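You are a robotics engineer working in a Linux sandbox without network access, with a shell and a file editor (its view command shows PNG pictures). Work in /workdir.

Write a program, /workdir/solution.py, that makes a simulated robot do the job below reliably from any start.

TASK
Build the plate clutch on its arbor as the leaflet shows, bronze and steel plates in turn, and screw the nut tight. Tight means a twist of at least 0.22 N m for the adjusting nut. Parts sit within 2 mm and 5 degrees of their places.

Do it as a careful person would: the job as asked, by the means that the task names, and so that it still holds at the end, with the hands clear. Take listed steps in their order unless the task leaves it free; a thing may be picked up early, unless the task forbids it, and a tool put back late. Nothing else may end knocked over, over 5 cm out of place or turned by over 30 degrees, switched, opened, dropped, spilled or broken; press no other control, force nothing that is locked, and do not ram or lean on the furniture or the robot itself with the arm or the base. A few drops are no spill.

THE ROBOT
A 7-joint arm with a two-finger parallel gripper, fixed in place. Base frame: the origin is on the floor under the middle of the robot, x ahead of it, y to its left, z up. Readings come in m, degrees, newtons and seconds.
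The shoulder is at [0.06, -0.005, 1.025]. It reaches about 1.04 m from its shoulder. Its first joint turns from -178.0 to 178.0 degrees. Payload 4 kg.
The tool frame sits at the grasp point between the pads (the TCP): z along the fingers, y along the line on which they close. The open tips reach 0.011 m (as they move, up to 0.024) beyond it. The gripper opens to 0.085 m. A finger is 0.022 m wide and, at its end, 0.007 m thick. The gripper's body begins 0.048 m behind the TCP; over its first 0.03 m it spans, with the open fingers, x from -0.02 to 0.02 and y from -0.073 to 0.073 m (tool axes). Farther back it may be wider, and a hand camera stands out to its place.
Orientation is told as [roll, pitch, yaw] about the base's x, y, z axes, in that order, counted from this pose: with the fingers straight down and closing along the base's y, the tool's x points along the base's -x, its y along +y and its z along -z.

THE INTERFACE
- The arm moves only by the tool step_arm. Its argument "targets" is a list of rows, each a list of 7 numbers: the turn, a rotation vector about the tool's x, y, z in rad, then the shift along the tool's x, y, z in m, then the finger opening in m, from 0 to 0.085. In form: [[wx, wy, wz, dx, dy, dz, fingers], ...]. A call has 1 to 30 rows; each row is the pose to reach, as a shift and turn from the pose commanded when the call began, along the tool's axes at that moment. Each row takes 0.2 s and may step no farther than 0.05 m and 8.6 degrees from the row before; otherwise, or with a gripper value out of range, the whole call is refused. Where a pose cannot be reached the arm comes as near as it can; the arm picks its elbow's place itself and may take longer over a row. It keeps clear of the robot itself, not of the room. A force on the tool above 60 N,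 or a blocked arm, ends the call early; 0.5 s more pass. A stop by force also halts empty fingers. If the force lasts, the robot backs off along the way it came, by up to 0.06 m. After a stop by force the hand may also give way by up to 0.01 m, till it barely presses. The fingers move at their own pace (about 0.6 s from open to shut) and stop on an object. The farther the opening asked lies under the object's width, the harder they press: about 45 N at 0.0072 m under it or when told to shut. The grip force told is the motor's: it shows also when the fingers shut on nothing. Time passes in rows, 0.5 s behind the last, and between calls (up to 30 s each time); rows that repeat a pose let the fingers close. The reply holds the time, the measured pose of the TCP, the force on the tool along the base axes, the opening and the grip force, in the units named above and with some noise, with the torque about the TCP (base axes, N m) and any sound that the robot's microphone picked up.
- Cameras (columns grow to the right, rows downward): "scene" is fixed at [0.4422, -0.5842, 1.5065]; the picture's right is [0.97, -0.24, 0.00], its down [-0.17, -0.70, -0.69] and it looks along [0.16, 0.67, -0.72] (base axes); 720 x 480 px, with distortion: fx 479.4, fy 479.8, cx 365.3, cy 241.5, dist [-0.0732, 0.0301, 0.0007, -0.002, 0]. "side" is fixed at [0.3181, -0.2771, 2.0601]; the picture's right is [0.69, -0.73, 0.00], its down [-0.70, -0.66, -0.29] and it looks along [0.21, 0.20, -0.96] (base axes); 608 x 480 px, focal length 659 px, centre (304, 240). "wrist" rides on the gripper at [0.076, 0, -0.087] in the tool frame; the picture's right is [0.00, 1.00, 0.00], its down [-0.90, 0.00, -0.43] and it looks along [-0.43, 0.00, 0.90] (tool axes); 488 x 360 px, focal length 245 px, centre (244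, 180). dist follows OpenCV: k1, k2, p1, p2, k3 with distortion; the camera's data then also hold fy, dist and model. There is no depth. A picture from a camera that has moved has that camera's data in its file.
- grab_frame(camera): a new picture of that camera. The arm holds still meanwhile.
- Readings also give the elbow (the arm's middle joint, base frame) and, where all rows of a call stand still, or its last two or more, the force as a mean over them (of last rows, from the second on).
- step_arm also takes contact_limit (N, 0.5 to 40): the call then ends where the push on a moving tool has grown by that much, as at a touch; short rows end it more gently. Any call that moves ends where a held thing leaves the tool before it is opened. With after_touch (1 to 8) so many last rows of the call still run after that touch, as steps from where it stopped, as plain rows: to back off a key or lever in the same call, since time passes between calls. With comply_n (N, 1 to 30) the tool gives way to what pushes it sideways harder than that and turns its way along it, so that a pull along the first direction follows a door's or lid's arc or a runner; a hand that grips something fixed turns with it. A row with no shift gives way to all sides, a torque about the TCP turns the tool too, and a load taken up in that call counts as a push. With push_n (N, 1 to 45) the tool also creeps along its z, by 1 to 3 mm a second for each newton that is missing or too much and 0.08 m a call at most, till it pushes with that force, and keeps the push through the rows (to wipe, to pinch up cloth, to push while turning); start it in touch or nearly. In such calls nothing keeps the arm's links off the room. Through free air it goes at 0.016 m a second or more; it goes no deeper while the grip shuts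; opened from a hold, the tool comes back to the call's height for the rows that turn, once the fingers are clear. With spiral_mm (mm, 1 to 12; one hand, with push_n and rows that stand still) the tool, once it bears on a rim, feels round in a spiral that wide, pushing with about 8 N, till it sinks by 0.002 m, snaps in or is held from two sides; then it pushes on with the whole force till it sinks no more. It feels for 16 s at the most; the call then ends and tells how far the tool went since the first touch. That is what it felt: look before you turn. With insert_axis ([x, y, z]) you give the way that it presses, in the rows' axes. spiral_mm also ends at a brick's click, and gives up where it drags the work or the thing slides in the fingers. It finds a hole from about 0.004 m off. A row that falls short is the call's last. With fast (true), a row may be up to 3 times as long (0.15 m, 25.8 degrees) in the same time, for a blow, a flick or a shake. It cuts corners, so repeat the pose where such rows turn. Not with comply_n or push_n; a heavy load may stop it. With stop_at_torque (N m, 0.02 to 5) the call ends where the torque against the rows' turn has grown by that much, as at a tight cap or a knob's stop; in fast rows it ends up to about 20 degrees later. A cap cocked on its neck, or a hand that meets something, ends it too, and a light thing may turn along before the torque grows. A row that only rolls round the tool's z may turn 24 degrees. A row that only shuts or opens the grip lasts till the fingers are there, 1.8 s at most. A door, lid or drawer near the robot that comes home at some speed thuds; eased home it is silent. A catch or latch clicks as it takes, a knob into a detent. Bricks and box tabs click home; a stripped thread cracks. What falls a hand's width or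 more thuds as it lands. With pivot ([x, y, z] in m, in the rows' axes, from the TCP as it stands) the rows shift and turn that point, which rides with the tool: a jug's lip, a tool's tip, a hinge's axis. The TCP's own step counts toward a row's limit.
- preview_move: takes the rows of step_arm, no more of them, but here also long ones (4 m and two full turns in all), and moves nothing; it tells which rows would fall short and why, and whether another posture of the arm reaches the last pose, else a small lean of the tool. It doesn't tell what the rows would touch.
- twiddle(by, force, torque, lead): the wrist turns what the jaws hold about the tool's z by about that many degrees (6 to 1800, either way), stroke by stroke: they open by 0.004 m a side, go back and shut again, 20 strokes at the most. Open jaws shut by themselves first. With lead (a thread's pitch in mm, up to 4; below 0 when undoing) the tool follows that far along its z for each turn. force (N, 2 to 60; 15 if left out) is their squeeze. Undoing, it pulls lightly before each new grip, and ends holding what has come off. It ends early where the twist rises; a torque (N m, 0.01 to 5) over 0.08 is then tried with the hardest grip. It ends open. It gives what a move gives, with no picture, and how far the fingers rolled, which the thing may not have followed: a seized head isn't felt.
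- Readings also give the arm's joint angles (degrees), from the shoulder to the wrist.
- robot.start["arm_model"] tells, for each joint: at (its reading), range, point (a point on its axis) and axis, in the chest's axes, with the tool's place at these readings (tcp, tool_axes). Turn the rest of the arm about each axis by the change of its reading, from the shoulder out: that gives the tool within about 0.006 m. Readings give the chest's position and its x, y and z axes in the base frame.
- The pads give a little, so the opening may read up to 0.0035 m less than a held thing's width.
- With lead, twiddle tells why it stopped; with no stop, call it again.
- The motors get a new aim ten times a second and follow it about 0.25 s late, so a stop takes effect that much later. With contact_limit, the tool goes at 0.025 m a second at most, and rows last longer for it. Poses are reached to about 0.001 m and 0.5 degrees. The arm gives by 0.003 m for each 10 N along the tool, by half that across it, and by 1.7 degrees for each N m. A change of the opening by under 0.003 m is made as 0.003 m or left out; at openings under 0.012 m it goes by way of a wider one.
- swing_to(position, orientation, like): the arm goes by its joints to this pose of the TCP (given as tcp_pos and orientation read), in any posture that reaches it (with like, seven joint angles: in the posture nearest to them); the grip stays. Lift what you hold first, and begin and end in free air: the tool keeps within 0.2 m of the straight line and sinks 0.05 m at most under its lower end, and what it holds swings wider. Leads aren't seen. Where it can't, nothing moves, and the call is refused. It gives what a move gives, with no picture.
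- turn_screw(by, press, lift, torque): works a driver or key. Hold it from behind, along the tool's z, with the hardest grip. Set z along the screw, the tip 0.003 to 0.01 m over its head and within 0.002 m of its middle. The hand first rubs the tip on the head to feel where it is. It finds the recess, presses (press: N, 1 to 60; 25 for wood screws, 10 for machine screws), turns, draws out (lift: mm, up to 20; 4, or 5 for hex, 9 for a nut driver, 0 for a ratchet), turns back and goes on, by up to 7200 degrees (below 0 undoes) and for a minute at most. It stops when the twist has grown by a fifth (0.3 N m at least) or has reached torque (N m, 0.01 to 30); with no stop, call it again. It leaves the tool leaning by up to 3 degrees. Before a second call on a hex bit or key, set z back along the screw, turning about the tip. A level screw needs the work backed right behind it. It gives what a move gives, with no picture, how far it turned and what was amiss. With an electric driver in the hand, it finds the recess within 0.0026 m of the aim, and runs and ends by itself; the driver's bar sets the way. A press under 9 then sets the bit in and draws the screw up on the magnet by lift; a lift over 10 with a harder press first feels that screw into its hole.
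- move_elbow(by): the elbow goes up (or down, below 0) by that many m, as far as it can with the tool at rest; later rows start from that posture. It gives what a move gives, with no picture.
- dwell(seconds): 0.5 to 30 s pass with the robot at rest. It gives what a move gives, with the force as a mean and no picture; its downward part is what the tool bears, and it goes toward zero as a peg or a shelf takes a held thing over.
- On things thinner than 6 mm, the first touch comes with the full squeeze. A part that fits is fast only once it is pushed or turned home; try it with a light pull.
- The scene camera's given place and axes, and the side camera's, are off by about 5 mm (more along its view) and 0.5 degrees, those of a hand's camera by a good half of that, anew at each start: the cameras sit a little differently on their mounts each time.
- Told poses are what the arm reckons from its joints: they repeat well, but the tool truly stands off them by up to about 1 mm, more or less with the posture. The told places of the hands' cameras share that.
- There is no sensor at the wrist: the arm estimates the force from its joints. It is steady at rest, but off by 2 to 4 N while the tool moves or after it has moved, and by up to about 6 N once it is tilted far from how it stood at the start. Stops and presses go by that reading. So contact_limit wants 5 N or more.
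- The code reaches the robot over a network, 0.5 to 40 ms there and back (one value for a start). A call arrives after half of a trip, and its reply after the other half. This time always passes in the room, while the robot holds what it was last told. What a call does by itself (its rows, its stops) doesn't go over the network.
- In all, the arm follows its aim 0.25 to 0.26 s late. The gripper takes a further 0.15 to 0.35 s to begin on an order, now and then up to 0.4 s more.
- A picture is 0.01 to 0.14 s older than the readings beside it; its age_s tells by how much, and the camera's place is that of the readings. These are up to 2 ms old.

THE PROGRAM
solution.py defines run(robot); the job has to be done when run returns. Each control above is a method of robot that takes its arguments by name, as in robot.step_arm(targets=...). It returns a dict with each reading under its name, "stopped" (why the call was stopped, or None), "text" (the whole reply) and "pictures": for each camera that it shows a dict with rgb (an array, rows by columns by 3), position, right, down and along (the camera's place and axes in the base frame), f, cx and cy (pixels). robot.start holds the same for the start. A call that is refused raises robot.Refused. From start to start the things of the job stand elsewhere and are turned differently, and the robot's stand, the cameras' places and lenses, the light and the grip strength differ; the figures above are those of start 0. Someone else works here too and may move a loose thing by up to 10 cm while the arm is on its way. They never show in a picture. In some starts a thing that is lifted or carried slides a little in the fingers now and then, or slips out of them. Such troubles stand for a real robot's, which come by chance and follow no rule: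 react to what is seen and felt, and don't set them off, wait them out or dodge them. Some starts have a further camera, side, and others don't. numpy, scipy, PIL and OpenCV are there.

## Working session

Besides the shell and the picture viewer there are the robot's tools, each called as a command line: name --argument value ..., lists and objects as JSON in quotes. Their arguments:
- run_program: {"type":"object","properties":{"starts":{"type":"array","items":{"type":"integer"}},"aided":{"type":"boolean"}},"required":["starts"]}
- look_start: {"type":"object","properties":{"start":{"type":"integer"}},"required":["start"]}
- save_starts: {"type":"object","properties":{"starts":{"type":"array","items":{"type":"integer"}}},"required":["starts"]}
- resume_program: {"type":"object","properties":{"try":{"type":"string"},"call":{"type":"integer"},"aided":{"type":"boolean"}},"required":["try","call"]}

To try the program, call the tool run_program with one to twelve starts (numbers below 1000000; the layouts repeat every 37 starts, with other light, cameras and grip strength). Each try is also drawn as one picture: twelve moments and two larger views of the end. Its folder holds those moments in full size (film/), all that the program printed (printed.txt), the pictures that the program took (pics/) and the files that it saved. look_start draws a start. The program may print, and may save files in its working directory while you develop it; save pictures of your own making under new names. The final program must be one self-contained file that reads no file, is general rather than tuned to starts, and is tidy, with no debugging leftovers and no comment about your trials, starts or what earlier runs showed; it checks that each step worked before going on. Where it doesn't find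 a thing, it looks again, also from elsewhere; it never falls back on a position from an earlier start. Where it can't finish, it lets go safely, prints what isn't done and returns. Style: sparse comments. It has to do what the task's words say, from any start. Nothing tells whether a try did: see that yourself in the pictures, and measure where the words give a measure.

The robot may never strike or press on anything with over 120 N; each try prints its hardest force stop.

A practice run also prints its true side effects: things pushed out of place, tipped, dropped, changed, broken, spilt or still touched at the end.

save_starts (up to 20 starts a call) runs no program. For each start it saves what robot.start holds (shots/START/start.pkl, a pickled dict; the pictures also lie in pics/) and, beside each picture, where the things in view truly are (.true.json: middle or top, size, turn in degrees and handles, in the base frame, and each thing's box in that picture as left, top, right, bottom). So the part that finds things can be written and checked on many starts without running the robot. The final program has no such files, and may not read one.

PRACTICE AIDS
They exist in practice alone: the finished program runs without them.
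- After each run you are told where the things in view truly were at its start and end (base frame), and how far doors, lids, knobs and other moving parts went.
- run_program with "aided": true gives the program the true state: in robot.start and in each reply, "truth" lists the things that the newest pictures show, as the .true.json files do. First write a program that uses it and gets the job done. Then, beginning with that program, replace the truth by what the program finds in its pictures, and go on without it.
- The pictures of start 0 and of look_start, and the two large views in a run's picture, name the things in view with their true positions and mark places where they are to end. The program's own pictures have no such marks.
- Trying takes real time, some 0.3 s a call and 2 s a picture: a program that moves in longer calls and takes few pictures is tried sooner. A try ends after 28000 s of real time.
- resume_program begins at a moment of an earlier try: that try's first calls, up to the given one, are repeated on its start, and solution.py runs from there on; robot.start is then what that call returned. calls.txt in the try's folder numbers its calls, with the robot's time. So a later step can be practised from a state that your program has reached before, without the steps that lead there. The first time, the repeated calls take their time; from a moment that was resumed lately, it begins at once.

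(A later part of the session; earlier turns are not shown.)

```bash
cd /workdir && cat src/d_find* src/e_plan*
```

```text
# ---------------------------------------------------------------- finding parts

CLOSE_UP_OFFSET = np.array([0.3 * MM, 0.0, 0.0])  # edges seen at a slant between the fingers appear too near


@dataclass(eq=False)
class Sighting:
    kind: Kind
    pose: Pose
    score: float


def best_shift(view, shape, poses, span):
    """The pose, slid sideways in the picture by up to span pixels, whose edges fit best."""
    steps = np.arange(-span, span + 0.5)
    shifts = np.stack(np.meshgrid(steps, steps), -1).reshape(-1, 1, 2)
    found = []
    for pose in poses:
        _, uv, normal = view.trace(shape, pose)
        scores = (lookup(view.edges, uv + shifts) * doubled(normal)).sum(2).mean(1)
        found.append((scores.max(), pose, shifts[scores.argmax(), 0]))
    _, pose, shift = max(found, key=lambda f: f[0])
    middle = pose(shape.rows[:, :3].mean(0))
    return pose.shifted(view.on_plane(view.project(middle) + shift, middle[2])[0] - middle)


def judge(view, part, pose):
    """From 0 to 1: how well edges and colour show this kind of part at the pose."""
    support, shown = view.support(part.shape, pose)
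    face = np.c_[polygon(24, (part.width + part.bore) / 4), np.full(24, part.face)]
    uv = view.project(pose(face))
    clear = lookup(view.clear, uv)
    colour = (lookup(view.colours[part.colour], uv) * clear).sum() / max(clear.sum(), 6)
    return support * min(1.0, colour / 0.7) * min(1.0, shown / 0.6)


def settle(view, part, guess, span=3, yaws=None):
    """Fits a part that lies near the guess, at the same height and tilt."""
    if yaws is None:
        yaws = np.arange(0, part.period or 1, 5)
    pose = best_shift(view, part.shape, [guess @ level(0, 0, 0, yaw) for yaw in yaws], span)
    pose = refine([view], part.shape, pose, [2 * MM, 2 * MM, 0, 0, 0, 0.1 * bool(part.period)],
                  reaches=(2, 1.5, 1.5), axes=np.eye(3))
    return Sighting(part, pose, judge(view, part, pose))


def locate(views, part, near):
    """Fits a part at any height from two views; it is taken to lie flat unless a tilt fits clearly better."""
    face = np.array([0, 0, part.face])
    found = []
    for tilt in np.vstack([[(0, 0)], polygon(6, 0.2), polygon(8, 0.45)]):
        guess = Pose(near, spin(np.r_[tilt, 0]))
        fits = [settle(view, part, guess, 16, np.arange(0, part.period or 1, 10)) for view in views]
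        rays = [unit(fit.pose(face) - view.camera.p) for fit, view in zip(fits, views)]
        across = [np.eye(3) - np.outer(ray, ray) for ray in rays]
        middle = np.linalg.solve(sum(across), sum(a @ view.camera.p for a, view in zip(across, views)))
        R = max(fits, key=lambda fit: fit.score).pose.R
        slack = [2 * MM] * 3 + [0.1 * tilt.any()] * 2 + [0.15 * bool(part.period)]
        pose = refine(views, part.shape, Pose(middle - R @ face, R), slack)
        score = np.mean([judge(view, part, pose) for view in views])
        found.append(Sighting(part, pose, score - 0.08 * tilt.any() - pose.tilt / 500))
    return max(found, key=lambda seen: seen.score)


def fit_in_hand(view, part, tool, expected):
    """The part in the tool's frame. It may have slid across the pads and, less likely, along them or swung."""
    pinch = Pose(expected((0, 0, part.grip_height)))
    shifts = MM * np.array([(x, y, 0) for x in np.arange(-12, 12.1, 0.75) for y in (-0.6, 0, 0.6)]) @ tool.R.T

    def rough(sink, swing):
        pose = tool @ pinch @ Pose(sink * MM * UP, turn("y", swing)) @ pinch.inverse() @ expected
        rows, _, normal = view.trace(part.shape, pose)
        scores = (lookup(view.edges, view.project(pose(rows[:, :3]) + shifts[:, None])) * doubled(normal)).sum((1, 2))
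        return scores.max() / np.sqrt(len(rows)), pose.shifted(shifts[scores.argmax()])

    def fine(pose, sink, swing):
        yaws = wrap(np.arange(0, part.period or 1, 5), part.period or 1)
        pose = best_shift(view, part.shape, [pose @ level(0, 0, 0, yaw) for yaw in yaws], 0)
        pose = refine([view], part.shape, pose, [2 * MM, MM, sink, 0.003, swing, 0.08 * bool(part.period)], axes=tool.R)
        evidence = view.support(part.shape, pose)[0] * np.sqrt(len(view.trace(part.shape, pose)[0]))
        return evidence, Sighting(part, tool.inverse() @ pose, judge(view, part, pose))

    evidence, plain = fine(rough(0, 0)[1], 0.1 * MM, 0.003)
    others = sorted((rough(sink, swing) for sink in range(-6, 9, 2) for swing in range(-28, 29, 7)), key=lambda f: -f[0])
    better, other = max((fine(pose, MM, 0.05) for _, pose in others[:4]), key=lambda f: f[0])
    change = plain.pose.inverse() @ other.pose
    seen = other if better > 1.15 * evidence and (np.linalg.norm(change.p) > 2.3 * MM or change.tilt > 4) else plain
    return Sighting(part, seen.pose.shifted(CLOSE_UP_OFFSET), seen.score)


def face_kernels(part, scale):
    """Filters that answer to the rims and to the colour of a part's top face, seen from straight above."""
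    rows = part.shape.rows[part.shape.rows[:, 13] < 2]
    half = int(np.hypot(*rows[:, :2].T).max() * scale) + 2
    rims = np.zeros((2 * half + 1, 2 * half + 1, 2), np.float32)
    weight = 1 / np.bincount(rows[:, 13].astype(int))[rows[:, 13].astype(int)] / 2
    yaws = np.arange(0, 360, 15)
    for yaw in yaws:
        R = turn("z", yaw)[:2, :2]
        column, row = (np.round(rows[:, :2] @ R.T * scale).astype(int) + half).T
        np.add.at(rims, (row, column), -doubled(rows[:, 3:5] @ R.T) * weight[:, None] / len(yaws))
    radius = np.hypot(*np.mgrid[-half:half + 1, -half:half + 1]) / scale
    face = ((radius > part.bore / 2 + MM) & (radius < part.width / 2 - MM)).astype(np.float32)
    return rims, face / face.sum()


def sweep(view, wanted, centre, radius, keep=5):
    """Searches a view, within radius of centre, for (kind, underside height) pairs."""
    eye, plane = view.camera.p, np.mean([z for _, z in wanted]) + 8 * MM
    height, width = view.clear.shape
    footprint = view.on_plane(np.array([(0, 30), (width, 30), (0, height), (width, height)]), plane)[:, :2]
    low = np.maximum.reduce([footprint.min(0), centre[:2] - radius - 0.05, eye[:2] - 0.4])
    high = np.minimum.reduce([footprint.max(0), centre[:2] + radius + 0.05, eye[:2] + 0.4])
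    if (high - low).min() < 0.05:
        return []
    x, y = np.meshgrid(np.arange(low[0], high[0], MM), np.arange(low[1], high[1], MM))
    grid = np.dstack([x, y, np.full_like(x, plane)])
    uv = view.project(grid)
    clear = lookup(view.clear, uv)
    edges = edge_field(*gradients(lookup(view.rgb, uv))) * (clear[..., None] > 0.9)
    found = []
    for part, z in wanted:
        zoom = (eye[2] - plane) / (eye[2] - z - part.face)
        rims, face = face_kernels(part, zoom / MM)
        score = sum(cv2.filter2D(edges[..., k].copy(), -1, rims[..., k].copy()) for k in (0, 1))
        score *= cv2.filter2D(lookup(view.colours[part.colour], uv) * clear, -1, face)
        peaks = np.argwhere((score == cv2.dilate(score, np.ones((13, 13)))) & (score > 0.1))
        for row, column in sorted(peaks, key=lambda peak: -score[tuple(peak)])[:keep]:
            spot = eye[:2] + (grid[row, column, :2] - eye[:2]) / zoom
            if np.linalg.norm(spot - centre[:2]) < radius:
                found.append(settle(view, part, level(*spot, z), 2 if part.bore else 11))
    return found


def spot_arbor(view, table):
    """The blue patch that looks most like the arbor's foot, with its score."""
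    blue = cv2.morphologyEx(view.colours["blue"] * view.clear, cv2.MORPH_CLOSE, np.ones((5, 5)))
    outlines, _ = cv2.findContours(blue.astype(np.uint8), cv2.RETR_EXTERNAL, cv2.CHAIN_APPROX_NONE)
    found = [(0.0, None)]
    for outline in outlines:
        patch = view.on_plane(outline[:, 0], table + 7 * MM)[:, :2] / MM
        middle, size, angle = cv2.minAreaRect(patch.astype(np.float32))
        if not (55 < min(size) < 110 and 75 < max(size) < 135):
            continue
        yaws = wrap(angle, 90) + np.add.outer([0, 90], [-6, -3, 0, 3, 6]).ravel()
        pose = best_shift(view, ARBOR, [level(*np.multiply(middle, MM), table, wrap(y, 180)) for y in yaws], 12)
        pose = refine([view], ARBOR, pose, [5 * MM, 5 * MM, 5 * MM, 0, 0, 0.05])
        support, shown = view.support(ARBOR, pose)
        found.append((support * shown, pose))
    return max(found, key=lambda f: f[0])


def calibrate(views, guess):
    """Finds the camera's mount and the arbor from views that are turned about the arbor."""
    fits = [refine([view], ARBOR, best_shift(view, ARBOR, [guess], 24), [5 * MM, 5 * MM, 3 * MM, 0, 0, 0.02])
            for view in views]
    system = np.vstack([np.c_[-view.told.R, np.eye(3)[:, :2]] for view in views])
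    wanted = np.concatenate([fit.p - (0, 0, guess.p[2]) for fit in fits])
    solution = np.linalg.lstsq(system, wanted, rcond=None)[0]
    views[0].mount[:3] += solution[:3]
    return refine(views, ARBOR, Pose(np.r_[solution[3:], guess.p[2]], guess.R), [2 * MM, 2 * MM, 1e-5, 0, 0, 0.02],
                  [4 * MM] * 3 + [0.008] * 3, reaches=(4, 3, 3, 2, 2, 1.5, 1.5, 1.5))


def agree(views, sightings):
    """Scores each sighting by all the views that show its place, and keeps the best on each spot."""
    kept = []
    for seen in sorted(sightings, key=lambda s: -s.score):
        if seen.score < 0.4 or any(overlap(seen, other) for other in kept):
            continue
        showing = [view for view in views if view.support(seen.kind.shape, seen.pose)[1] > 0.85]
        scores = sorted(settle(view, seen.kind, seen.pose, 3, [0]).score for view in showing)
        kept.append(Sighting(seen.kind, seen.pose, np.mean(scores[-2:] + [seen.score])))
    return sorted((seen for seen in kept if seen.score > 0.45), key=lambda s: -s.score)


def overlap(a, b):
    return np.linalg.norm((a.pose.p - b.pose.p)[:2]) < 0.4 * (a.kind.width + b.kind.width)


# ---------------------------------------------------------------- room for the hand

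SHOULDER = np.array([0.06, -0.005, 1.025])
UPPER_ARM, FOREARM, WRIST_BEHIND_TCP = 0.4208, 0.3144, 0.3095
WRIST_NEAREST, WRIST_REACH = 0.32, 0.722
MOST_WRIST_BEND = 106
RIGHTING_LEAN = 48  # of the hand that takes a part which is to get a quarter turn
BOARD_TOP = 10 * MM
CARRY_HEIGHT = 100 * MM
CELL = 3 * MM
LEVELS = MM * np.array([0, 5, 10, 16, 25, 40, 60, 80, 100, 125, 150, 180, 220])


def hand_axes(heading, lean=0.0):
    """At heading 0 the camera is on the far side; a lean above 0 points the fingers toward the camera's side."""
    return turn("z", heading) @ HAND_DOWN @ turn("y", lean)


def heading_of(R):
    return Pose(np.zeros(3), R @ HAND_DOWN).yaw


def bearing(point):
    return np.degrees(np.arctan2(point[1] - SHOULDER[1], point[0] - SHOULDER[0]))


def to_wrist(tool):
    return tool.p - WRIST_BEHIND_TCP * tool.R[:, 2] - SHOULDER


def stretch(tool):
    return np.linalg.norm(to_wrist(tool))


def wrist_bend(tool):
    """The angle between forearm and hand, with the elbow up."""
    length, along = stretch(tool), unit(to_wrist(tool))
    dip = np.arccos(min(1.0, (length ** 2 + FOREARM ** 2 - UPPER_ARM ** 2) / (2 * length * FOREARM)))
    forearm = np.cos(dip) * along + np.sin(dip) * unit(along[2] * along - UP)
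    return np.degrees(np.arccos(np.clip(forearm @ tool.R[:, 2], -1, 1)))


def in_reach(tool, lift):
    above = tool.raised(lift)
    return WRIST_NEAREST < stretch(tool) and stretch(above) < WRIST_REACH and wrist_bend(above) < MOST_WRIST_BEND


def apart(a, b):
    return np.linalg.norm(a[..., :2] - b[..., :2], axis=-1)


def lowest_tip(tool, opening):
    return tool(hand_solids(opening)[0])[:, 2].min()


class Terrain:
    """How high things may stand on the table: the space in front of any green pixel is empty."""

    def __init__(self, views, centre):
        self.corner = centre - (0.42, 0.57, 0)
        x, y = np.mgrid[0:0.9:CELL, 0:1.14:CELL]
        self.cells = self.corner + np.dstack([x, y, 0 * x])
        self.height = np.full(x.shape, 0.3)
        greens = [cv2.morphologyEx(view.colours["green"] * view.clear, cv2.MORPH_OPEN, np.ones((3, 3))) for view in views]
        for height in LEVELS[::-1]:
            for view, green in zip(views, greens):
                self.height[lookup(green, view.project(self.cells + height * UP)) > 0.9] = height
        self.bare = self.height == 0
        self.height[np.cumsum(self.bare, axis=0) == 0] = 0
        self.height = np.minimum(self.height, np.maximum(ndimage.grey_opening(self.height, 7), 0.04))
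        self.gaps = None

    def flatten(self, point, radius, height):
        near = apart(self.cells, point) < radius
        self.height[near] = np.minimum(self.height[near], height)
        self.gaps = None

    def surrounds(self, seen):
        """Whether the part stands in the open, unlike a print on the leaflet."""
        ring = abs(apart(self.cells, seen.pose.p) - seen.kind.width / 2 - 8 * MM) < CELL
        return ring.any() and (self.height[ring] <= BOARD_TOP).mean() > 0.3

    def crowding(self, points, margins, posts):
        """0 where all points keep their margins, 1 where one touches. Posts are rows of x, y, radius, top."""
        if self.gaps is None:
            distance = ndimage.distance_transform_edt
            self.gaps = CELL * np.array([distance(self.height <= h) - distance(self.height > h) for h in LEVELS])
        z = points[:, 2] - margins + margins.min()
        layer = np.maximum(np.searchsorted(LEVELS, z - self.corner[2], "right") - 1, 0)
        index = np.c_[layer, (points - self.corner)[:, :2] / CELL]
        gap = ndimage.map_coordinates(self.gaps, index.T, order=1, mode="nearest")
        beside = np.where(z[:, None] > posts[:, 3], 1.0, apart(points[:, None], posts) - posts[:, 2])
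        return max(0.0, (1 - np.minimum(gap, beside.min(1)) / margins).max())

    def free_spots(self, near, posts):
        """Roomy places on the bare table, each with its merit."""
        room = CELL * ndimage.distance_transform_edt(self.bare)
        for post in posts:
            room = np.minimum(room, apart(self.cells, post) - post[2])
        merit = np.minimum(room, 0.065) - 0.05 * apart(self.cells, near) - (apart(self.cells, SHOULDER) > 0.68)
        cells, merit = self.cells[::8, ::8].reshape(-1, 3), merit[::8, ::8].ravel()
        return [(cells[k], merit[k]) for k in np.argsort(-merit)[:60]]


def hand_points(opening):
    """Points all over the hand, and the margin that each should keep."""
    points = []
    for solid in hand_solids(opening) + HOUSINGS:
        a, b = np.triu_indices(len(solid), 1)
        points += [solid] + [solid[a] + share * (solid[b] - solid[a]) for share in (0.2, 0.4, 0.6, 0.8)]
    points = np.vstack(points)
    return points, np.clip(3 * MM + 0.15 * (tip_reach(opening) - points[:, 2]), 3 * MM, 15 * MM)


def grasp_pose(seen, support, heading, lean):
    """The pads take the part by its sides and stay just off whatever it rests on."""
    R = hand_axes(heading, lean)
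    contact = seen.pose((0, 0, seen.kind.grip_height)) + 10 * MM * R[2, 0] * R[:, 0]
    room = contact[2] - 11.5 * MM * R[2, 0] - support - 1.2 * MM
    return Pose(contact + R[:, 2] * (min(4.5 * MM, room / -R[2, 2]) - tip_reach(seen.kind.width)), R)


def best_lean(part):
    return RIGHTING_LEAN if part in RIGHTS_TO else 0


def plan_grasp(seen, support, terrain, posts, avoid):
    """The tool's pose and opening with the least lean and crowding, shunning the headings in avoid."""
    part = seen.kind
    options = []
    for heading in wrap(seen.pose.yaw + np.arange(0, 360, part.grip_step), 360):
        for lean in range(0, 58, 3):
            tool = grasp_pose(seen, support, heading, lean)
            if abs(heading) < 125 and in_reach(tool, terrain.corner[2] + CARRY_HEIGHT - support):
                effort = abs(lean - best_lean(part)) / 8 + abs(heading) / 150 + 2 * (lean > part.most_lean)
                effort += 0.4 * (abs(wrap(heading - seen.pose.yaw, part.period or 1)) > 1)
                effort += 4 * abs(tool.R[:, 1] @ seen.pose.R[:, 2]) / np.sin(np.radians(20))
                effort += 3 * sum(abs(wrap(heading - bad, 180)) < 20 for bad in avoid)
                options.append((effort, tool))
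    if not options:
        raise Trouble(f"the {part.name} is out of reach")
    shut = hand_points(part.width + 3 * MM)
    hands = [(part.width + play, hand_points(part.width + play), risk) for play, risk in [(16 * MM, 0), (9 * MM, 0.6)]]
    best = (np.inf, None, None)
    for effort, tool in sorted(options, key=lambda option: option[0]):
        if effort > best[0]:
            break
        for opening, opened, risk in hands:
            crowding = max(terrain.crowding(tool(points), margins, posts) for points, margins in (shut, opened))
            best = min(best, (effort + risk + 3 * crowding * (1 + crowding), tool, opening), key=lambda b: b[0])
    return best[1:]


def plan_rest(hold, terrain, posts, near):
    """A place on the table where the held part can be set down as it is held and taken again at the best lean."""
    part = hold.kind
    points, margins = hand_points(part.width + 12 * MM)
    options = []
    for spot, merit in terrain.free_spots(near, posts):
        for heading in (0, 45, -45, 90, -90):
            place = level(*spot, heading - heading_of(hold.pose.R.T))
            cost = abs(heading) / 300 - 60 * merit
            for tool in (place @ hold.pose.inverse(),
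                         grasp_pose(Sighting(part, place, 1.0), spot[2], heading, best_lean(part))):
                cost += 9 * (not in_reach(tool, CARRY_HEIGHT)) + 3 * terrain.crowding(tool(points), margins, posts)
            options.append((cost, place))
    return min(options, key=lambda option: option[0])[1]


def righted(hold):
    """The part in the fingers, described as what it becomes when the hand leans back by a quarter turn."""
    part = RIGHTS_TO[hold.kind]
    R = hand_axes(0, hold.pose.tilt - 90).T @ turn("z", 30 if part is HUB else 0)
    return Sighting(part, Pose(hold.pose((0, 0, hold.kind.grip_height)) - R[:, 2] * part.height / 2, R), hold.score)
```

```bash
cd /workdir && cat src/f_arm* src/h_run*
```

```text
# ---------------------------------------------------------------- the arm

CAMERA_ON_HAND = np.array([0.076, 0.0, -0.087])
WIDE_OPEN = 0.085


class Arm:
    def __init__(self, robot):
        self.robot = robot
        self.mount = np.zeros(6)
        self.fingers = WIDE_OPEN
        self.take(robot.start)

    def take(self, reply):
        """Adopts a reply after which the commanded pose is the measured one."""
        self.reply = reply
        self.goal = self.tool
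        return reply

    @property
    def tool(self):
        R = turn("xyz", self.reply["orientation"]) @ np.diag([-1.0, 1.0, -1.0])
        return Pose(np.array(self.reply["tcp_pos"], float), R)

    @property
    def force(self):
        return np.array(self.reply["ft_force"], float)

    def path_to(self, target, step):
        """Even steps from the commanded pose that turn the wrist the way its joint allows."""
        roll = self.reply["joint angles"][-1]
        first, last = roll + wrap(heading_of(self.goal.R) - roll, 360), heading_of(target.R)
        if abs(wrap(last - first, 360)) < 20:
            last = first + wrap(last - first, 360)
        leaning = turn("z", -first) @ self.goal.R
        bend = rotation_vector(leaning.T @ turn("z", -last) @ target.R)
        angle = abs(last - first) + np.degrees(np.linalg.norm(bend))
        count = int(max(np.linalg.norm(target.p - self.goal.p) / step, angle / 8)) + 1
        return [Pose(self.goal.p + s * (target.p - self.goal.p),
                     turn("z", first + s * (last - first)) @ leaning @ spin(s * bend))
                for s in np.arange(1, count + 1) / count]

    def follow(self, poses, **options):
        """Runs through the poses. Returns why it ended early, or None."""
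        while poses:
            count = next((k for k, pose in enumerate(poses[:30])
                          if np.linalg.norm(rotation_vector(self.goal.R.T @ pose.R)) > 2.6), 30)
            now, poses = poses[:count], poses[count:]
            steps = [self.goal.inverse() @ pose for pose in now]
            rows = [[*map(float, rotation_vector(s.R)), *map(float, s.p), float(self.fingers)] for s in steps]
            self.reply = self.robot.step_arm(targets=rows, **options)
            self.goal = now[-1]
            if self.reply["stopped"] or "out of reach" in self.reply["text"]:
                return self.take(self.reply)["stopped"] or "the arm fell short"
        return None

    def move(self, target, fingers=None, step=0.04, **options):
        if fingers is not None:
            self.fingers = min(fingers, WIDE_OPEN)
        return self.follow(self.path_to(target, step), **options)

    def reach(self, target, fingers=None, step=0.04):
        """A move that ends in free air, where the tool has to arrive."""
        for _ in range(2):
            stop = self.move(target, fingers, step)
            miss = target.inverse() @ self.tool
            if stop or (np.linalg.norm(miss.p) < 4 * MM and np.linalg.norm(rotation_vector(miss.R)) < 0.04):
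                return stop
            self.take(self.reply)
        return "the arm fell short"

    def grip(self, fingers):
        return self.move(self.goal, fingers)

    def trimmed(self, target):
        """The aim that takes away most of what the joints have left over."""
        twist = rotation_vector(target.R @ self.tool.R.T)
        return Pose(self.goal.p + 0.7 * (target.p - self.tool.p), spin(0.6 * twist) @ self.goal.R)

    def align(self, target, tries=2):
        stop = self.move(target, step=0.02)
        for _ in range(tries):
            miss = target.inverse() @ self.tool
            if stop or (abs(miss.p).max() < 0.4 * MM and np.linalg.norm(rotation_vector(miss.R)) < 0.009):
                break
            stop = self.move(self.trimmed(target))
        return stop

    def feel_down(self, depth, limit=9):
        """Goes straight down till something is felt. Returns why it stopped, or None."""
        return self.move(self.goal.raised(-depth), step=4 * MM, contact_limit=limit)

    def sink(self, target):
        """Feels down to the target in ever shorter legs, each of which steers back onto its upright line."""
        for height in MM * np.array([45, 33, 20, 10, 6, 3, 1.2, 0]):
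            aim = self.trimmed(target)
            aim.p[2] = target.p[2] + height
            if aim.p[2] < self.goal.p[2]:
                stop = self.move(aim, step=4 * MM, contact_limit=9)
                if stop:
                    return stop
        return None

    def feel_around(self):
        """Lets the held part search for the hole below it."""
        down = self.goal.R.T @ -UP
        self.take(self.robot.step_arm(targets=[[0, 0, 0, 0, 0, 0, self.fingers]] * 3, push_n=10, spiral_mm=3,
                                      insert_axis=down.tolist()))

    def holds(self, part):
        return abs(self.reply["opening"] - part.width) < 4.5 * MM

    def look(self):
        picture = self.robot.grab_frame(camera="wrist")["pictures"]["wrist"]
        return View(picture, self.mount, [self.tool(solid) for solid in hand_solids(self.reply["opening"])])

    def look_at(self, point, height=0.3):
        """A picture of the point from that far above it, with the hand leaning as its reach requires."""
        for lean in range(12, 60, 3):
            R = hand_axes(0.7 * bearing(point), lean)
            sight = R @ turn("y", -16) @ UP
            tool = Pose(point + sight * height / sight[2] - R @ CAMERA_ON_HAND, R)
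            if stretch(tool) < WRIST_REACH - 0.01:
                break
        self.reach(tool, WIDE_OPEN)
        return self.look()



def run(robot):
    job = Job(robot)
    try:
        job.build()
        print("The clutch is built and its nut is tight.")
    except (Trouble, robot.Refused) as trouble:
        print(f"Stopped: {trouble}. Not done: {', '.join(part.name for part, _ in STACK[job.done:])}.")
    job.clear_off()
```

```bash
cd /workdir && cat src/g_job*
```

```text
# ---------------------------------------------------------------- the job

USUAL_TABLE = 0.74
PEG_SEAT = 19 * MM
PEG_TOP = 25 * MM
PRONG_TOP = 71 * MM
STUD_TOP = 90 * MM
PITCH = 1.5
TURNING_TORQUE = 0.38
SURE_TORQUE = 0.25
PRESS = 45
PRESS_OPENING = 0.02
STROKE_STEP = 4
ON_PEGS = (WASHER, BRONZE, STEEL, COLLAR)
INSIDE_PRONGS = (HUB, STEEL, PRESSURE)
MOST_OFF_CENTRE = {HUB: 3 * MM, STEEL: 4.5 * MM, PRESSURE: 5.5 * MM, NUT: 1.5 * MM}
STACK = [(WASHER, 22), (DRUM, 26), (HUB, 38), (BRONZE, 38), (STEEL, 42), (BRONZE, 46), (STEEL, 50), (BRONZE, 54),
         (STEEL, 58), (BRONZE, 62), (PRESSURE, 66), (COLLAR, 77), (NUT, 81)]


class Job:
    def __init__(self, robot):
        self.robot = robot
        self.arm = Arm(robot)
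        self.table = USUAL_TABLE
        self.arbor = self.terrain = self.grip_height = None
        self.parts, self.pegs = [], []
        self.done = 0

    def unfold(self):
        home = Pose(np.array([0.54, 0.0, 1.05]), hand_axes(0))
        try:
            self.arm.take(self.robot.swing_to(position=home.p.tolist(), orientation=[0, 0, 180],
                                              like=[0, 30, 0, 80, 0, 70, 0]))
        except self.robot.Refused:
            self.arm.move(self.arm.goal.raised(max(0.0, home.p[2] - self.arm.goal.p[2])))
        self.arm.move(home, WIDE_OPEN)

    def find_arbor(self):
        for x, y in [(0.63, 0.03), (0.63, 0.25), (0.63, -0.2), (0.5, 0.0), (0.75, 0.0)]:
            score, guess = spot_arbor(self.arm.look_at(np.array([x, y, USUAL_TABLE]), 0.38), USUAL_TABLE)
            if score > 0.35 and self.measure_arbor(guess):
                return
        raise Trouble("the arbor was not found")

    def measure_arbor(self, guess):
        """Calibrates the camera on the arbor and feels for the height of its stud."""
        arm = self.arm
        score, guess = spot_arbor(arm.look_at(guess.p, 0.28), guess.p[2])
        if score < 0.35:
            return False
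        views = []
        for height, heading in [(0.18, 0), (0.125, 90), (0.125, -90), (0.12, 0)]:
            arm.move(Pose(guess.raised(height).p, hand_axes(heading)))
            views.append(arm.look())
        arbor = calibrate(views, guess)
        arm.move(Pose(arbor.raised(0.135).p, hand_axes(0)))
        arm.grip(0.0)
        if not arm.feel_down(0.035, 7):
            raise Trouble("the arbor's stud was not felt")
        table = arm.tool.p[2] - tip_reach(0.0) - STUD_TOP
        arm.move(arm.goal.raised(0.05))
        self.arbor = calibrate(views, level(*arbor.p[:2], table, arbor.yaw))
        self.table = table
        if min(view.support(ARBOR, self.arbor)[0] for view in views) > 0.35:
            return True
        arm.mount[:] = 0
        return False

    def survey(self, sought=(), shift=0.0):
        """Maps the table and lists the parts; sought kinds are looked for at every height where they could lie."""
        spots = [(-0.08, 0), (-0.08, -0.27), (0.1, -0.27), (0.1, 0), (0.1, 0.25), (-0.08, 0.25)]
        views = [self.arm.look_at(self.arbor.p + (x - shift, y * (1 + 3 * shift) + shift, 0)) for x, y in spots]
        wanted = [(part, PEG_SEAT * (part in ON_PEGS)) for part in dict(STACK)]
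        wanted += [(part, height) for part in sought for height in (0.0, BOARD_TOP, PEG_TOP)
                   if (part, height) not in wanted]
        wanted = [(part, self.table + height) for part, height in wanted]
        found = agree(views, [seen for view in views for seen in sweep(view, wanted, self.arbor.p, 0.47 + 2 * shift)])
        found = [seen for seen in found if apart(seen.pose.p, self.arbor.p) > 0.02]
        self.pegs = self.pegs or [seen.pose.p for seen in found if seen.kind in ON_PEGS and seen.score > 0.5]
        self.terrain = Terrain(views, self.arbor.p)
        for point in self.pegs + [self.arbor.p]:
            self.terrain.flatten(point, 0.075, BOARD_TOP)
        self.parts = [seen for seen in found if self.terrain.surrounds(seen)]
        for seen in self.parts:
            self.terrain.flatten(seen.pose.p, seen.kind.width / 2 + 0.03, BOARD_TOP)
            self.terrain.flatten(seen.pose.p, seen.kind.width / 2 + 3 * MM, 0.0)

    def choose(self, part):
        """The nearest of the clearest sightings of this kind, or None."""
        needed = sum(kind is part for kind, _ in STACK[self.done:])
        stock = [seen for seen in self.parts if seen.kind is part][:needed]
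        return min(stock, key=lambda seen: apart(seen.pose.p, SHOULDER), default=None)

    def examine(self, part, near):
        """Measures a part whose height is not known."""
        above = np.array([min(near[0], self.arbor.p[0] + 0.1), near[1], max(near[2], self.table)])
        seen = locate([self.arm.look_at(above + (0, side, 0), 0.24) for side in (-0.07, 0.07)], part, near)
        height = max(0.0, seen.pose.p[2] - self.table)
        rest = min((0.0, BOARD_TOP, PEG_SEAT), key=lambda rest: abs(rest - height))
        if abs(rest - height) < 3 * MM and seen.pose.tilt < 5:
            seen.pose = level(*seen.pose.p[:2], self.table + rest, seen.pose.yaw)
        return seen if seen.score > 0.3 else None

    def search(self, part, near):
        sought = [part] + [fallen for fallen, right in RIGHTS_TO.items() if right is part]
        for shift in (0.0, 0.06, 0.12):
            self.survey(sought, shift)
            stock = [seen for seen in self.parts if seen.kind in sought]
            for rough in sorted(stock, key=lambda seen: apart(seen.pose.p, near) - seen.score):
                seen = self.examine(rough.kind, rough.pose.p)
                if seen:
                    return seen
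        raise Trouble(f"the {part.name} was not found")

    # ------------------------------------------------------------ handling

    def posts(self):
        """Everything known to stand on the table, as upright cylinders."""
        posts = [(*seen.pose.p[:2], seen.kind.width / 2 + MM, seen.pose.p[2] + seen.kind.height) for seen in self.parts]
        posts += [(*peg[:2], 11 * MM, self.table + PEG_TOP) for peg in self.pegs]
        posts += [(*self.arbor.p[:2], 8 * MM, self.table + STUD_TOP),
                  (*self.arbor.p[:2], 29 * MM, self.table + STACK[self.done][1] * MM)]
        if DRUM in dict(STACK[:self.done]):
            posts += [(*self.arbor(np.r_[prong, 0])[:2], 5 * MM, self.table + PRONG_TOP)
                      for prong in polygon(4, 26.4 * MM, 45)]
        return np.array(posts)

    def aloft(self, tool, hold=None):
        """That pose of the tool at the height where it clears all the parts."""
        lowest = lowest_tip(tool, 0.04) if hold is None else (tool @ hold.pose).p[2]
        return tool.raised(self.table + CARRY_HEIGHT - lowest)

    def go(self, target, hold=None, **options):
        stop = self.arm.reach(target, **options)
        if hold and not self.arm.holds(hold.kind):
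            raise Mishap("it slipped out of the fingers")
        if stop:
            raise Mishap(stop)

    def travel(self, target, hold=None, **options):
        """Crosses the table no farther out than the arbor, which keeps the hand off the leaflet."""
        limit = apart(self.arbor.p, SHOULDER) + 0.08
        for end in (self.arm.goal, target):
            beyond = apart(end.p, SHOULDER) - limit
            if beyond > 0 and apart(self.arm.goal.p, target.p) > 0.1:
                self.go(end.shifted(beyond * unit((SHOULDER - end.p) * (1, 1, 0))), hold, **options)
        self.go(target, hold, **options)

    def withdraw(self):
        """Lets go of whatever is held and lifts the hand straight up."""
        arm = self.arm
        if arm.fingers == 0:
            arm.grip(arm.reply["opening"] + 9 * MM)
        above = self.aloft(arm.goal)
        if above.p[2] > arm.goal.p[2]:
            arm.move(above, step=0.02)

    def let_go(self):
        """Withdraws, after setting down straight below whatever is still in the fingers."""
        arm = self.arm
        if arm.fingers == 0:
            arm.grip(0.0)
            if arm.reply["opening"] > 3 * MM:
                arm.feel_down(max(0.0, lowest_tip(arm.tool, arm.reply["opening"]) - self.table))
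        self.withdraw()

    def pick(self, seen, shunned):
        """Looks at the part once more, then takes and lifts it."""
        arm, part = self.arm, seen.kind
        self.parts = [other for other in self.parts if not (other.kind is part and overlap(other, seen))]
        on_peg = any(np.linalg.norm(peg - seen.pose.p) < 5 * MM for peg in self.pegs)
        support = self.table + BOARD_TOP if on_peg else seen.pose.p[2]
        grasp, opening = plan_grasp(seen, support, self.terrain, self.posts(), shunned)
        self.travel(self.aloft(grasp), fingers=WIDE_OPEN)
        view = arm.look()
        seen = settle(view, part, seen.pose, 12)
        if seen.score < 0.35:
            raise Mishap("it is no longer where it was seen")
        if part is NUT and view.support(NUT_BOSS, seen.pose)[0] > 0.18:
            seen = settle(view, UPTURNED_NUT, seen.pose)
        grasp, opening = plan_grasp(seen, support, self.terrain, self.posts(), shunned)
        self.go(self.aloft(grasp), fingers=opening)
        for leg in (grasp.raised(part.height + 8 * MM), grasp):
            if arm.move(leg, step=5 * MM, contact_limit=9) and arm.tool.p[2] > grasp.p[2] + 1.5 * MM:
                shunned.append(heading_of(grasp.R))
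                raise Mishap("the fingers met something on the way down")
            arm.align(leg)
        return self.lift(seen)

    def lift(self, seen):
        """Shuts the fingers on the part and lifts it. Returns it as it should sit in the tool's frame."""
        arm, part = self.arm, seen.kind
        arm.grip(0.0)
        if not arm.holds(part):
            raise Mishap("the fingers missed it")
        hold = Sighting(part, arm.tool.inverse() @ seen.pose, seen.score)
        hold.pose.p[1] -= hold.pose((0, 0, part.grip_height))[1]
        self.go(arm.goal.raised(0.02), hold, step=0.007)
        self.go(self.aloft(arm.goal, hold), hold, step=0.02)
        return hold

    def set_down(self, hold):
        place = plan_rest(hold, self.terrain, self.posts(), self.arbor.p)
        self.travel(self.aloft(place @ hold.pose.inverse(), hold), hold)
        self.arm.feel_down(CARRY_HEIGHT + 6 * MM)
        if not self.arm.holds(hold.kind):
            raise Mishap("it slipped out of the fingers")
        return Sighting(hold.kind, place, hold.score)

    def set_aside(self, hold):
        """Puts the part on a free spot of the table, to be taken with a better grip."""
        seen = self.set_down(hold)
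        self.withdraw()
        return seen

    def set_right(self, hold):
        """Stands a fallen part up. A nut on its rim stays between the fingers, so that it cannot roll off."""
        if hold.pose.tilt < RIGHTING_LEAN - 4:
            return self.set_aside(hold)
        if hold.kind is UPTURNED_NUT:
            seen = self.set_down(righted(hold))
            self.arm.grip(NUT.width + 5 * MM)
            self.go(grasp_pose(seen, self.table, seen.pose.yaw, RIGHTING_LEAN))
            hold = self.lift(seen)
        return self.set_aside(righted(hold))

    def check_grip(self, hold):
        seen = fit_in_hand(self.arm.look(), hold.kind, self.arm.tool, hold.pose)
        return seen if seen.score > 0.3 else hold

    # ------------------------------------------------------------ assembling

    def seating(self, hold, height, twist=0.0):
        """The tool's pose that has the held part on the arbor's axis and keyed to it, fingers between the prongs."""
        part = hold.kind
        yaws = self.arbor.yaw + twist + np.arange(0, 360, part.period) if part.period else [-heading_of(hold.pose.R.T)]
        tools = [level(*self.arbor.raised(height).p, yaw) @ hold.pose.inverse() for yaw in yaws]
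        return min(tools, key=lambda tool: abs(heading_of(tool.R)) / 10 + self.off_gap(part, tool) + 20 * stretch(tool))

    def off_gap(self, part, tool):
        return abs(wrap(heading_of(tool.R) - self.arbor.yaw, 90)) if part in INSIDE_PRONGS else 0.0

    def awkward(self, hold, seat):
        """Whether the part cannot be put on as it is held."""
        part, tool = hold.kind, self.seating(hold, CARRY_HEIGHT)
        if tool.tilt > part.most_lean + 2 or stretch(tool) > WRIST_REACH + 0.012:
            return True
        hand = hold.pose.inverse()
        heights = np.array([[part.grip_height], [max(part.grip_height, PRONG_TOP - seat)]])
        finger_line = hand.p + hand.R[:, 2] * (heights - hand.p[2]) / hand.R[2, 2]
        off_centre = abs(finger_line @ hand.R[:, 0] - heights[:, 0] * hand.R[2, 0]).max()
        return off_centre + 0.45 * MM * self.off_gap(part, tool) > MOST_OFF_CENTRE.get(part, np.inf)

    def height_of(self, hold):
        return (self.arm.tool @ hold.pose).p[2] - self.table

    def approach(self, hold, height, twist=0.0):
        """Brings the part down the arbor's axis to that height. Returns why it stopped, or None."""
        self.go(self.seating(hold, CARRY_HEIGHT, twist), hold)
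        return self.arm.sink(self.seating(hold, height, twist))

    def lower(self, hold, seat, twist):
        """Feels the part down the arbor. Returns whether it got past its closest fit."""
        arm, part = self.arm, hold.kind
        stuck = self.approach(hold, part.entry + 2 * MM, twist)
        overhang = max(0.0, (arm.tool @ hold.pose).p[2] - lowest_tip(arm.tool, part.width))
        engaged = max(seat + 2 * MM, part.entry - 6 * MM)
        for search in (False, True)[bool(stuck):]:
            if not arm.holds(part):
                raise Mishap("it slipped out of the fingers")
            if search and self.height_of(hold) > engaged:
                arm.feel_around()
            if self.height_of(hold) > seat + overhang + MM:
                arm.feel_down(self.height_of(hold) - seat - overhang / 2 + 2 * MM)
        return self.height_of(hold) < max(engaged, seat + overhang + MM)

    def put_on(self, hold, seat):
        """Puts the held part on the arbor. Returns None then, or else the part as it was set aside."""
        if hold.kind in RIGHTS_TO:
            return self.set_right(hold)
        for twist in (0, 0, 2.5, -2.5):
            if self.awkward(hold, seat):
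                break
            self.travel(self.seating(hold, CARRY_HEIGHT), hold)
            hold = self.check_grip(hold)
            if self.awkward(hold, seat):
                break
            if self.start_nut(hold) if hold.kind is NUT else self.lower(hold, seat, twist):
                self.withdraw()
                return None
            self.go(self.aloft(self.arm.goal, hold), hold, step=0.01)
        return self.set_aside(hold)

    def inspect(self, part, seat, felt):
        """The part as it sits on the arbor, or None. If it was felt going on, a fainter picture will do."""
        self.arm.move(Pose(self.arbor.raised(0.125).p, hand_axes(0)), WIDE_OPEN)
        place = self.arbor.raised(seat)
        seen = settle(self.arm.look(), part, place, 1, [0])
        if seen.score > (0.25 if felt else 0.45) and self.seated(seen, seat):
            return seen
        seen = self.examine(part, self.arbor.raised(max(seat, part.entry - 0.01)).p)
        return seen if seen and seen.pose.p[2] > place.p[2] - 2.5 * MM else None

    def seated(self, seen, seat):
        error = self.arbor.raised(seat).inverse() @ seen.pose
        return (np.linalg.norm(error.p[:2]) < 2 * MM and error.p[2] < 2 * MM and error.tilt < 5
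                and (not seen.kind.period or abs(wrap(error.yaw, seen.kind.period)) < 5))

    def install(self, part, seat):
        """Brings a part of this kind to its seat, taking it anew as often as is needed."""
        seen, near, shunned = self.choose(part), self.arbor.p, []
        for _ in range(10):
            seen = seen or self.search(part, near)
            try:
                seen = self.put_on(self.pick(seen, shunned), seat)
                near, felt = self.arm.tool.p, True
            except (Mishap, self.robot.Refused) as mishap:
                print(f"{part.name}: {mishap}")
                seen, near, felt = None, self.arm.tool.p, False
                self.let_go()
            if seen is None and apart(near, self.arbor.p) < 0.05:
                seen = self.inspect(part, seat, felt)
                if seen and (part is NUT or self.seated(seen, seat)):
                    return
        raise Trouble(f"the {part.name} could not be put on")

    # ------------------------------------------------------------ the nut

    def swivel(self, angle):
        """Turns the held nut about the stud while bearing lightly on it."""
        arm, axis = self.arm, Pose(self.arbor.p)
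        angles = np.linspace(0, angle, abs(angle) // 8 + 2)[1:]
        arm.follow([axis @ level(0, 0, 0, a) @ axis.inverse() @ arm.goal for a in angles], push_n=5)
        arm.take(arm.reply)

    def start_nut(self, hold):
        """Sets the nut on the stud and screws it on. Returns whether its thread took, as shown by a light pull."""
        arm = self.arm
        if not (self.approach(hold, STUD_TOP + 2 * MM) or arm.feel_down(0.014, 8)) or not arm.holds(NUT):
            return False
        self.grip_height = arm.tool.p[2] - self.height_of(hold)
        self.swivel(150)
        self.swivel(-310)
        if not (arm.move(arm.goal.raised(0.012), step=MM, contact_limit=8) and arm.holds(NUT)):
            return False
        self.run_down(self.height_of(hold))
        return True

    def run_down(self, height):
        """Twiddles the nut, whose underside is at that height, till its twist rises."""
        arm = self.arm
        arm.grip(NUT.width + 16 * MM)
        z = self.grip_height + height
        for _ in range(5):
            arm.align(Pose(np.r_[self.arbor.p[:2], z], hand_axes(0)))
            stop = arm.take(self.robot.twiddle(by=1800, force=15, torque=TURNING_TORQUE, lead=PITCH))["stopped"]
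            arm.fingers, z = arm.reply["opening"], arm.tool.p[2]
            if stop:
                return

    def idle_twist(self):
        """What the wrist reads while it turns in free air."""
        arm, twists = self.arm, []
        arm.reach(Pose(self.arbor.raised(0.135).p, hand_axes(70)), PRESS_OPENING)
        for _ in range(12):
            arm.move(arm.goal @ level(0, 0, 0, STROKE_STEP))
            twists.append(arm.reply["moment"][2])
        return np.mean(twists)

    def press_by(self, shift, angle=0.0):
        """Shifts the aim of the pressing hand, but not so far from the hand that the arm counts as blocked."""
        arm = self.arm
        lead = arm.goal.p + shift - arm.tool.p
        lead *= min(1.0, 0.031 / np.linalg.norm(lead))
        return arm.move(Pose(arm.tool.p + lead, arm.goal.R @ turn("z", angle)), step=4 * MM)

    def press_and_turn(self):
        """Presses the fingertips on the nut and turns, which gives more twist than a weak grip can.

        Returns the height of the nut and the twists that it bore.
        """
        arm = self.arm
        above = Pose(self.arbor.raised(0.135).p, hand_axes(20))
        arm.reach(above, PRESS_OPENING)
        rest = arm.force
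        if not (arm.sink(above.raised(-0.012)) or arm.feel_down(0.01, 8)):
            return np.inf, []
        height = lowest_tip(arm.tool, PRESS_OPENING) - NUT.height - self.table
        for _ in range(5):
            excess = arm.force - rest - PRESS * UP
            if abs(excess).max() < 3 or self.press_by(0.5 * MM * excess):
                break
        twists = []
        while len(twists) < 8 and arm.force[2] - rest[2] > PRESS / 2 and apart(arm.tool.p, above.p) < 3 * MM:
            shift = np.r_[(above.p - arm.tool.p)[:2], 0.4 * MM * (arm.force[2] - rest[2] - PRESS)]
            if self.press_by(shift, STROKE_STEP):
                break
            twists.append(arm.reply["moment"][2])
        for _ in range(3):
            if not arm.move(Pose(np.r_[arm.tool.p[:2], above.p[2]], arm.tool.R), step=8 * MM):
                break
        return height, twists[1:]

    def tighten(self, seat):
        arm, twists = self.arm, []
        idle = self.idle_twist()
        for _ in range(14):
            height, stroke = self.press_and_turn()
            twists += stroke
            twist = np.mean(twists[-12:]) - idle if len(twists) >= 12 else None
            if height > seat + 1.5 * MM or twist is not None and twist < SURE_TORQUE / 2:
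                self.run_down(min(height, STUD_TOP))
                self.withdraw()
                twists = []
            elif twist is not None and twist > SURE_TORQUE:
                return
        raise Trouble("the nut could not be shown to be tight")

    def build(self):
        self.unfold()
        self.find_arbor()
        self.survey()
        for part, seat in STACK[self.done:]:
            self.install(part, seat * MM)
            if part is NUT:
                self.tighten(seat * MM)
            self.done += 1

    def clear_off(self):
        self.let_go()
        self.arm.move(self.arm.goal.raised(0.05), WIDE_OPEN)
```

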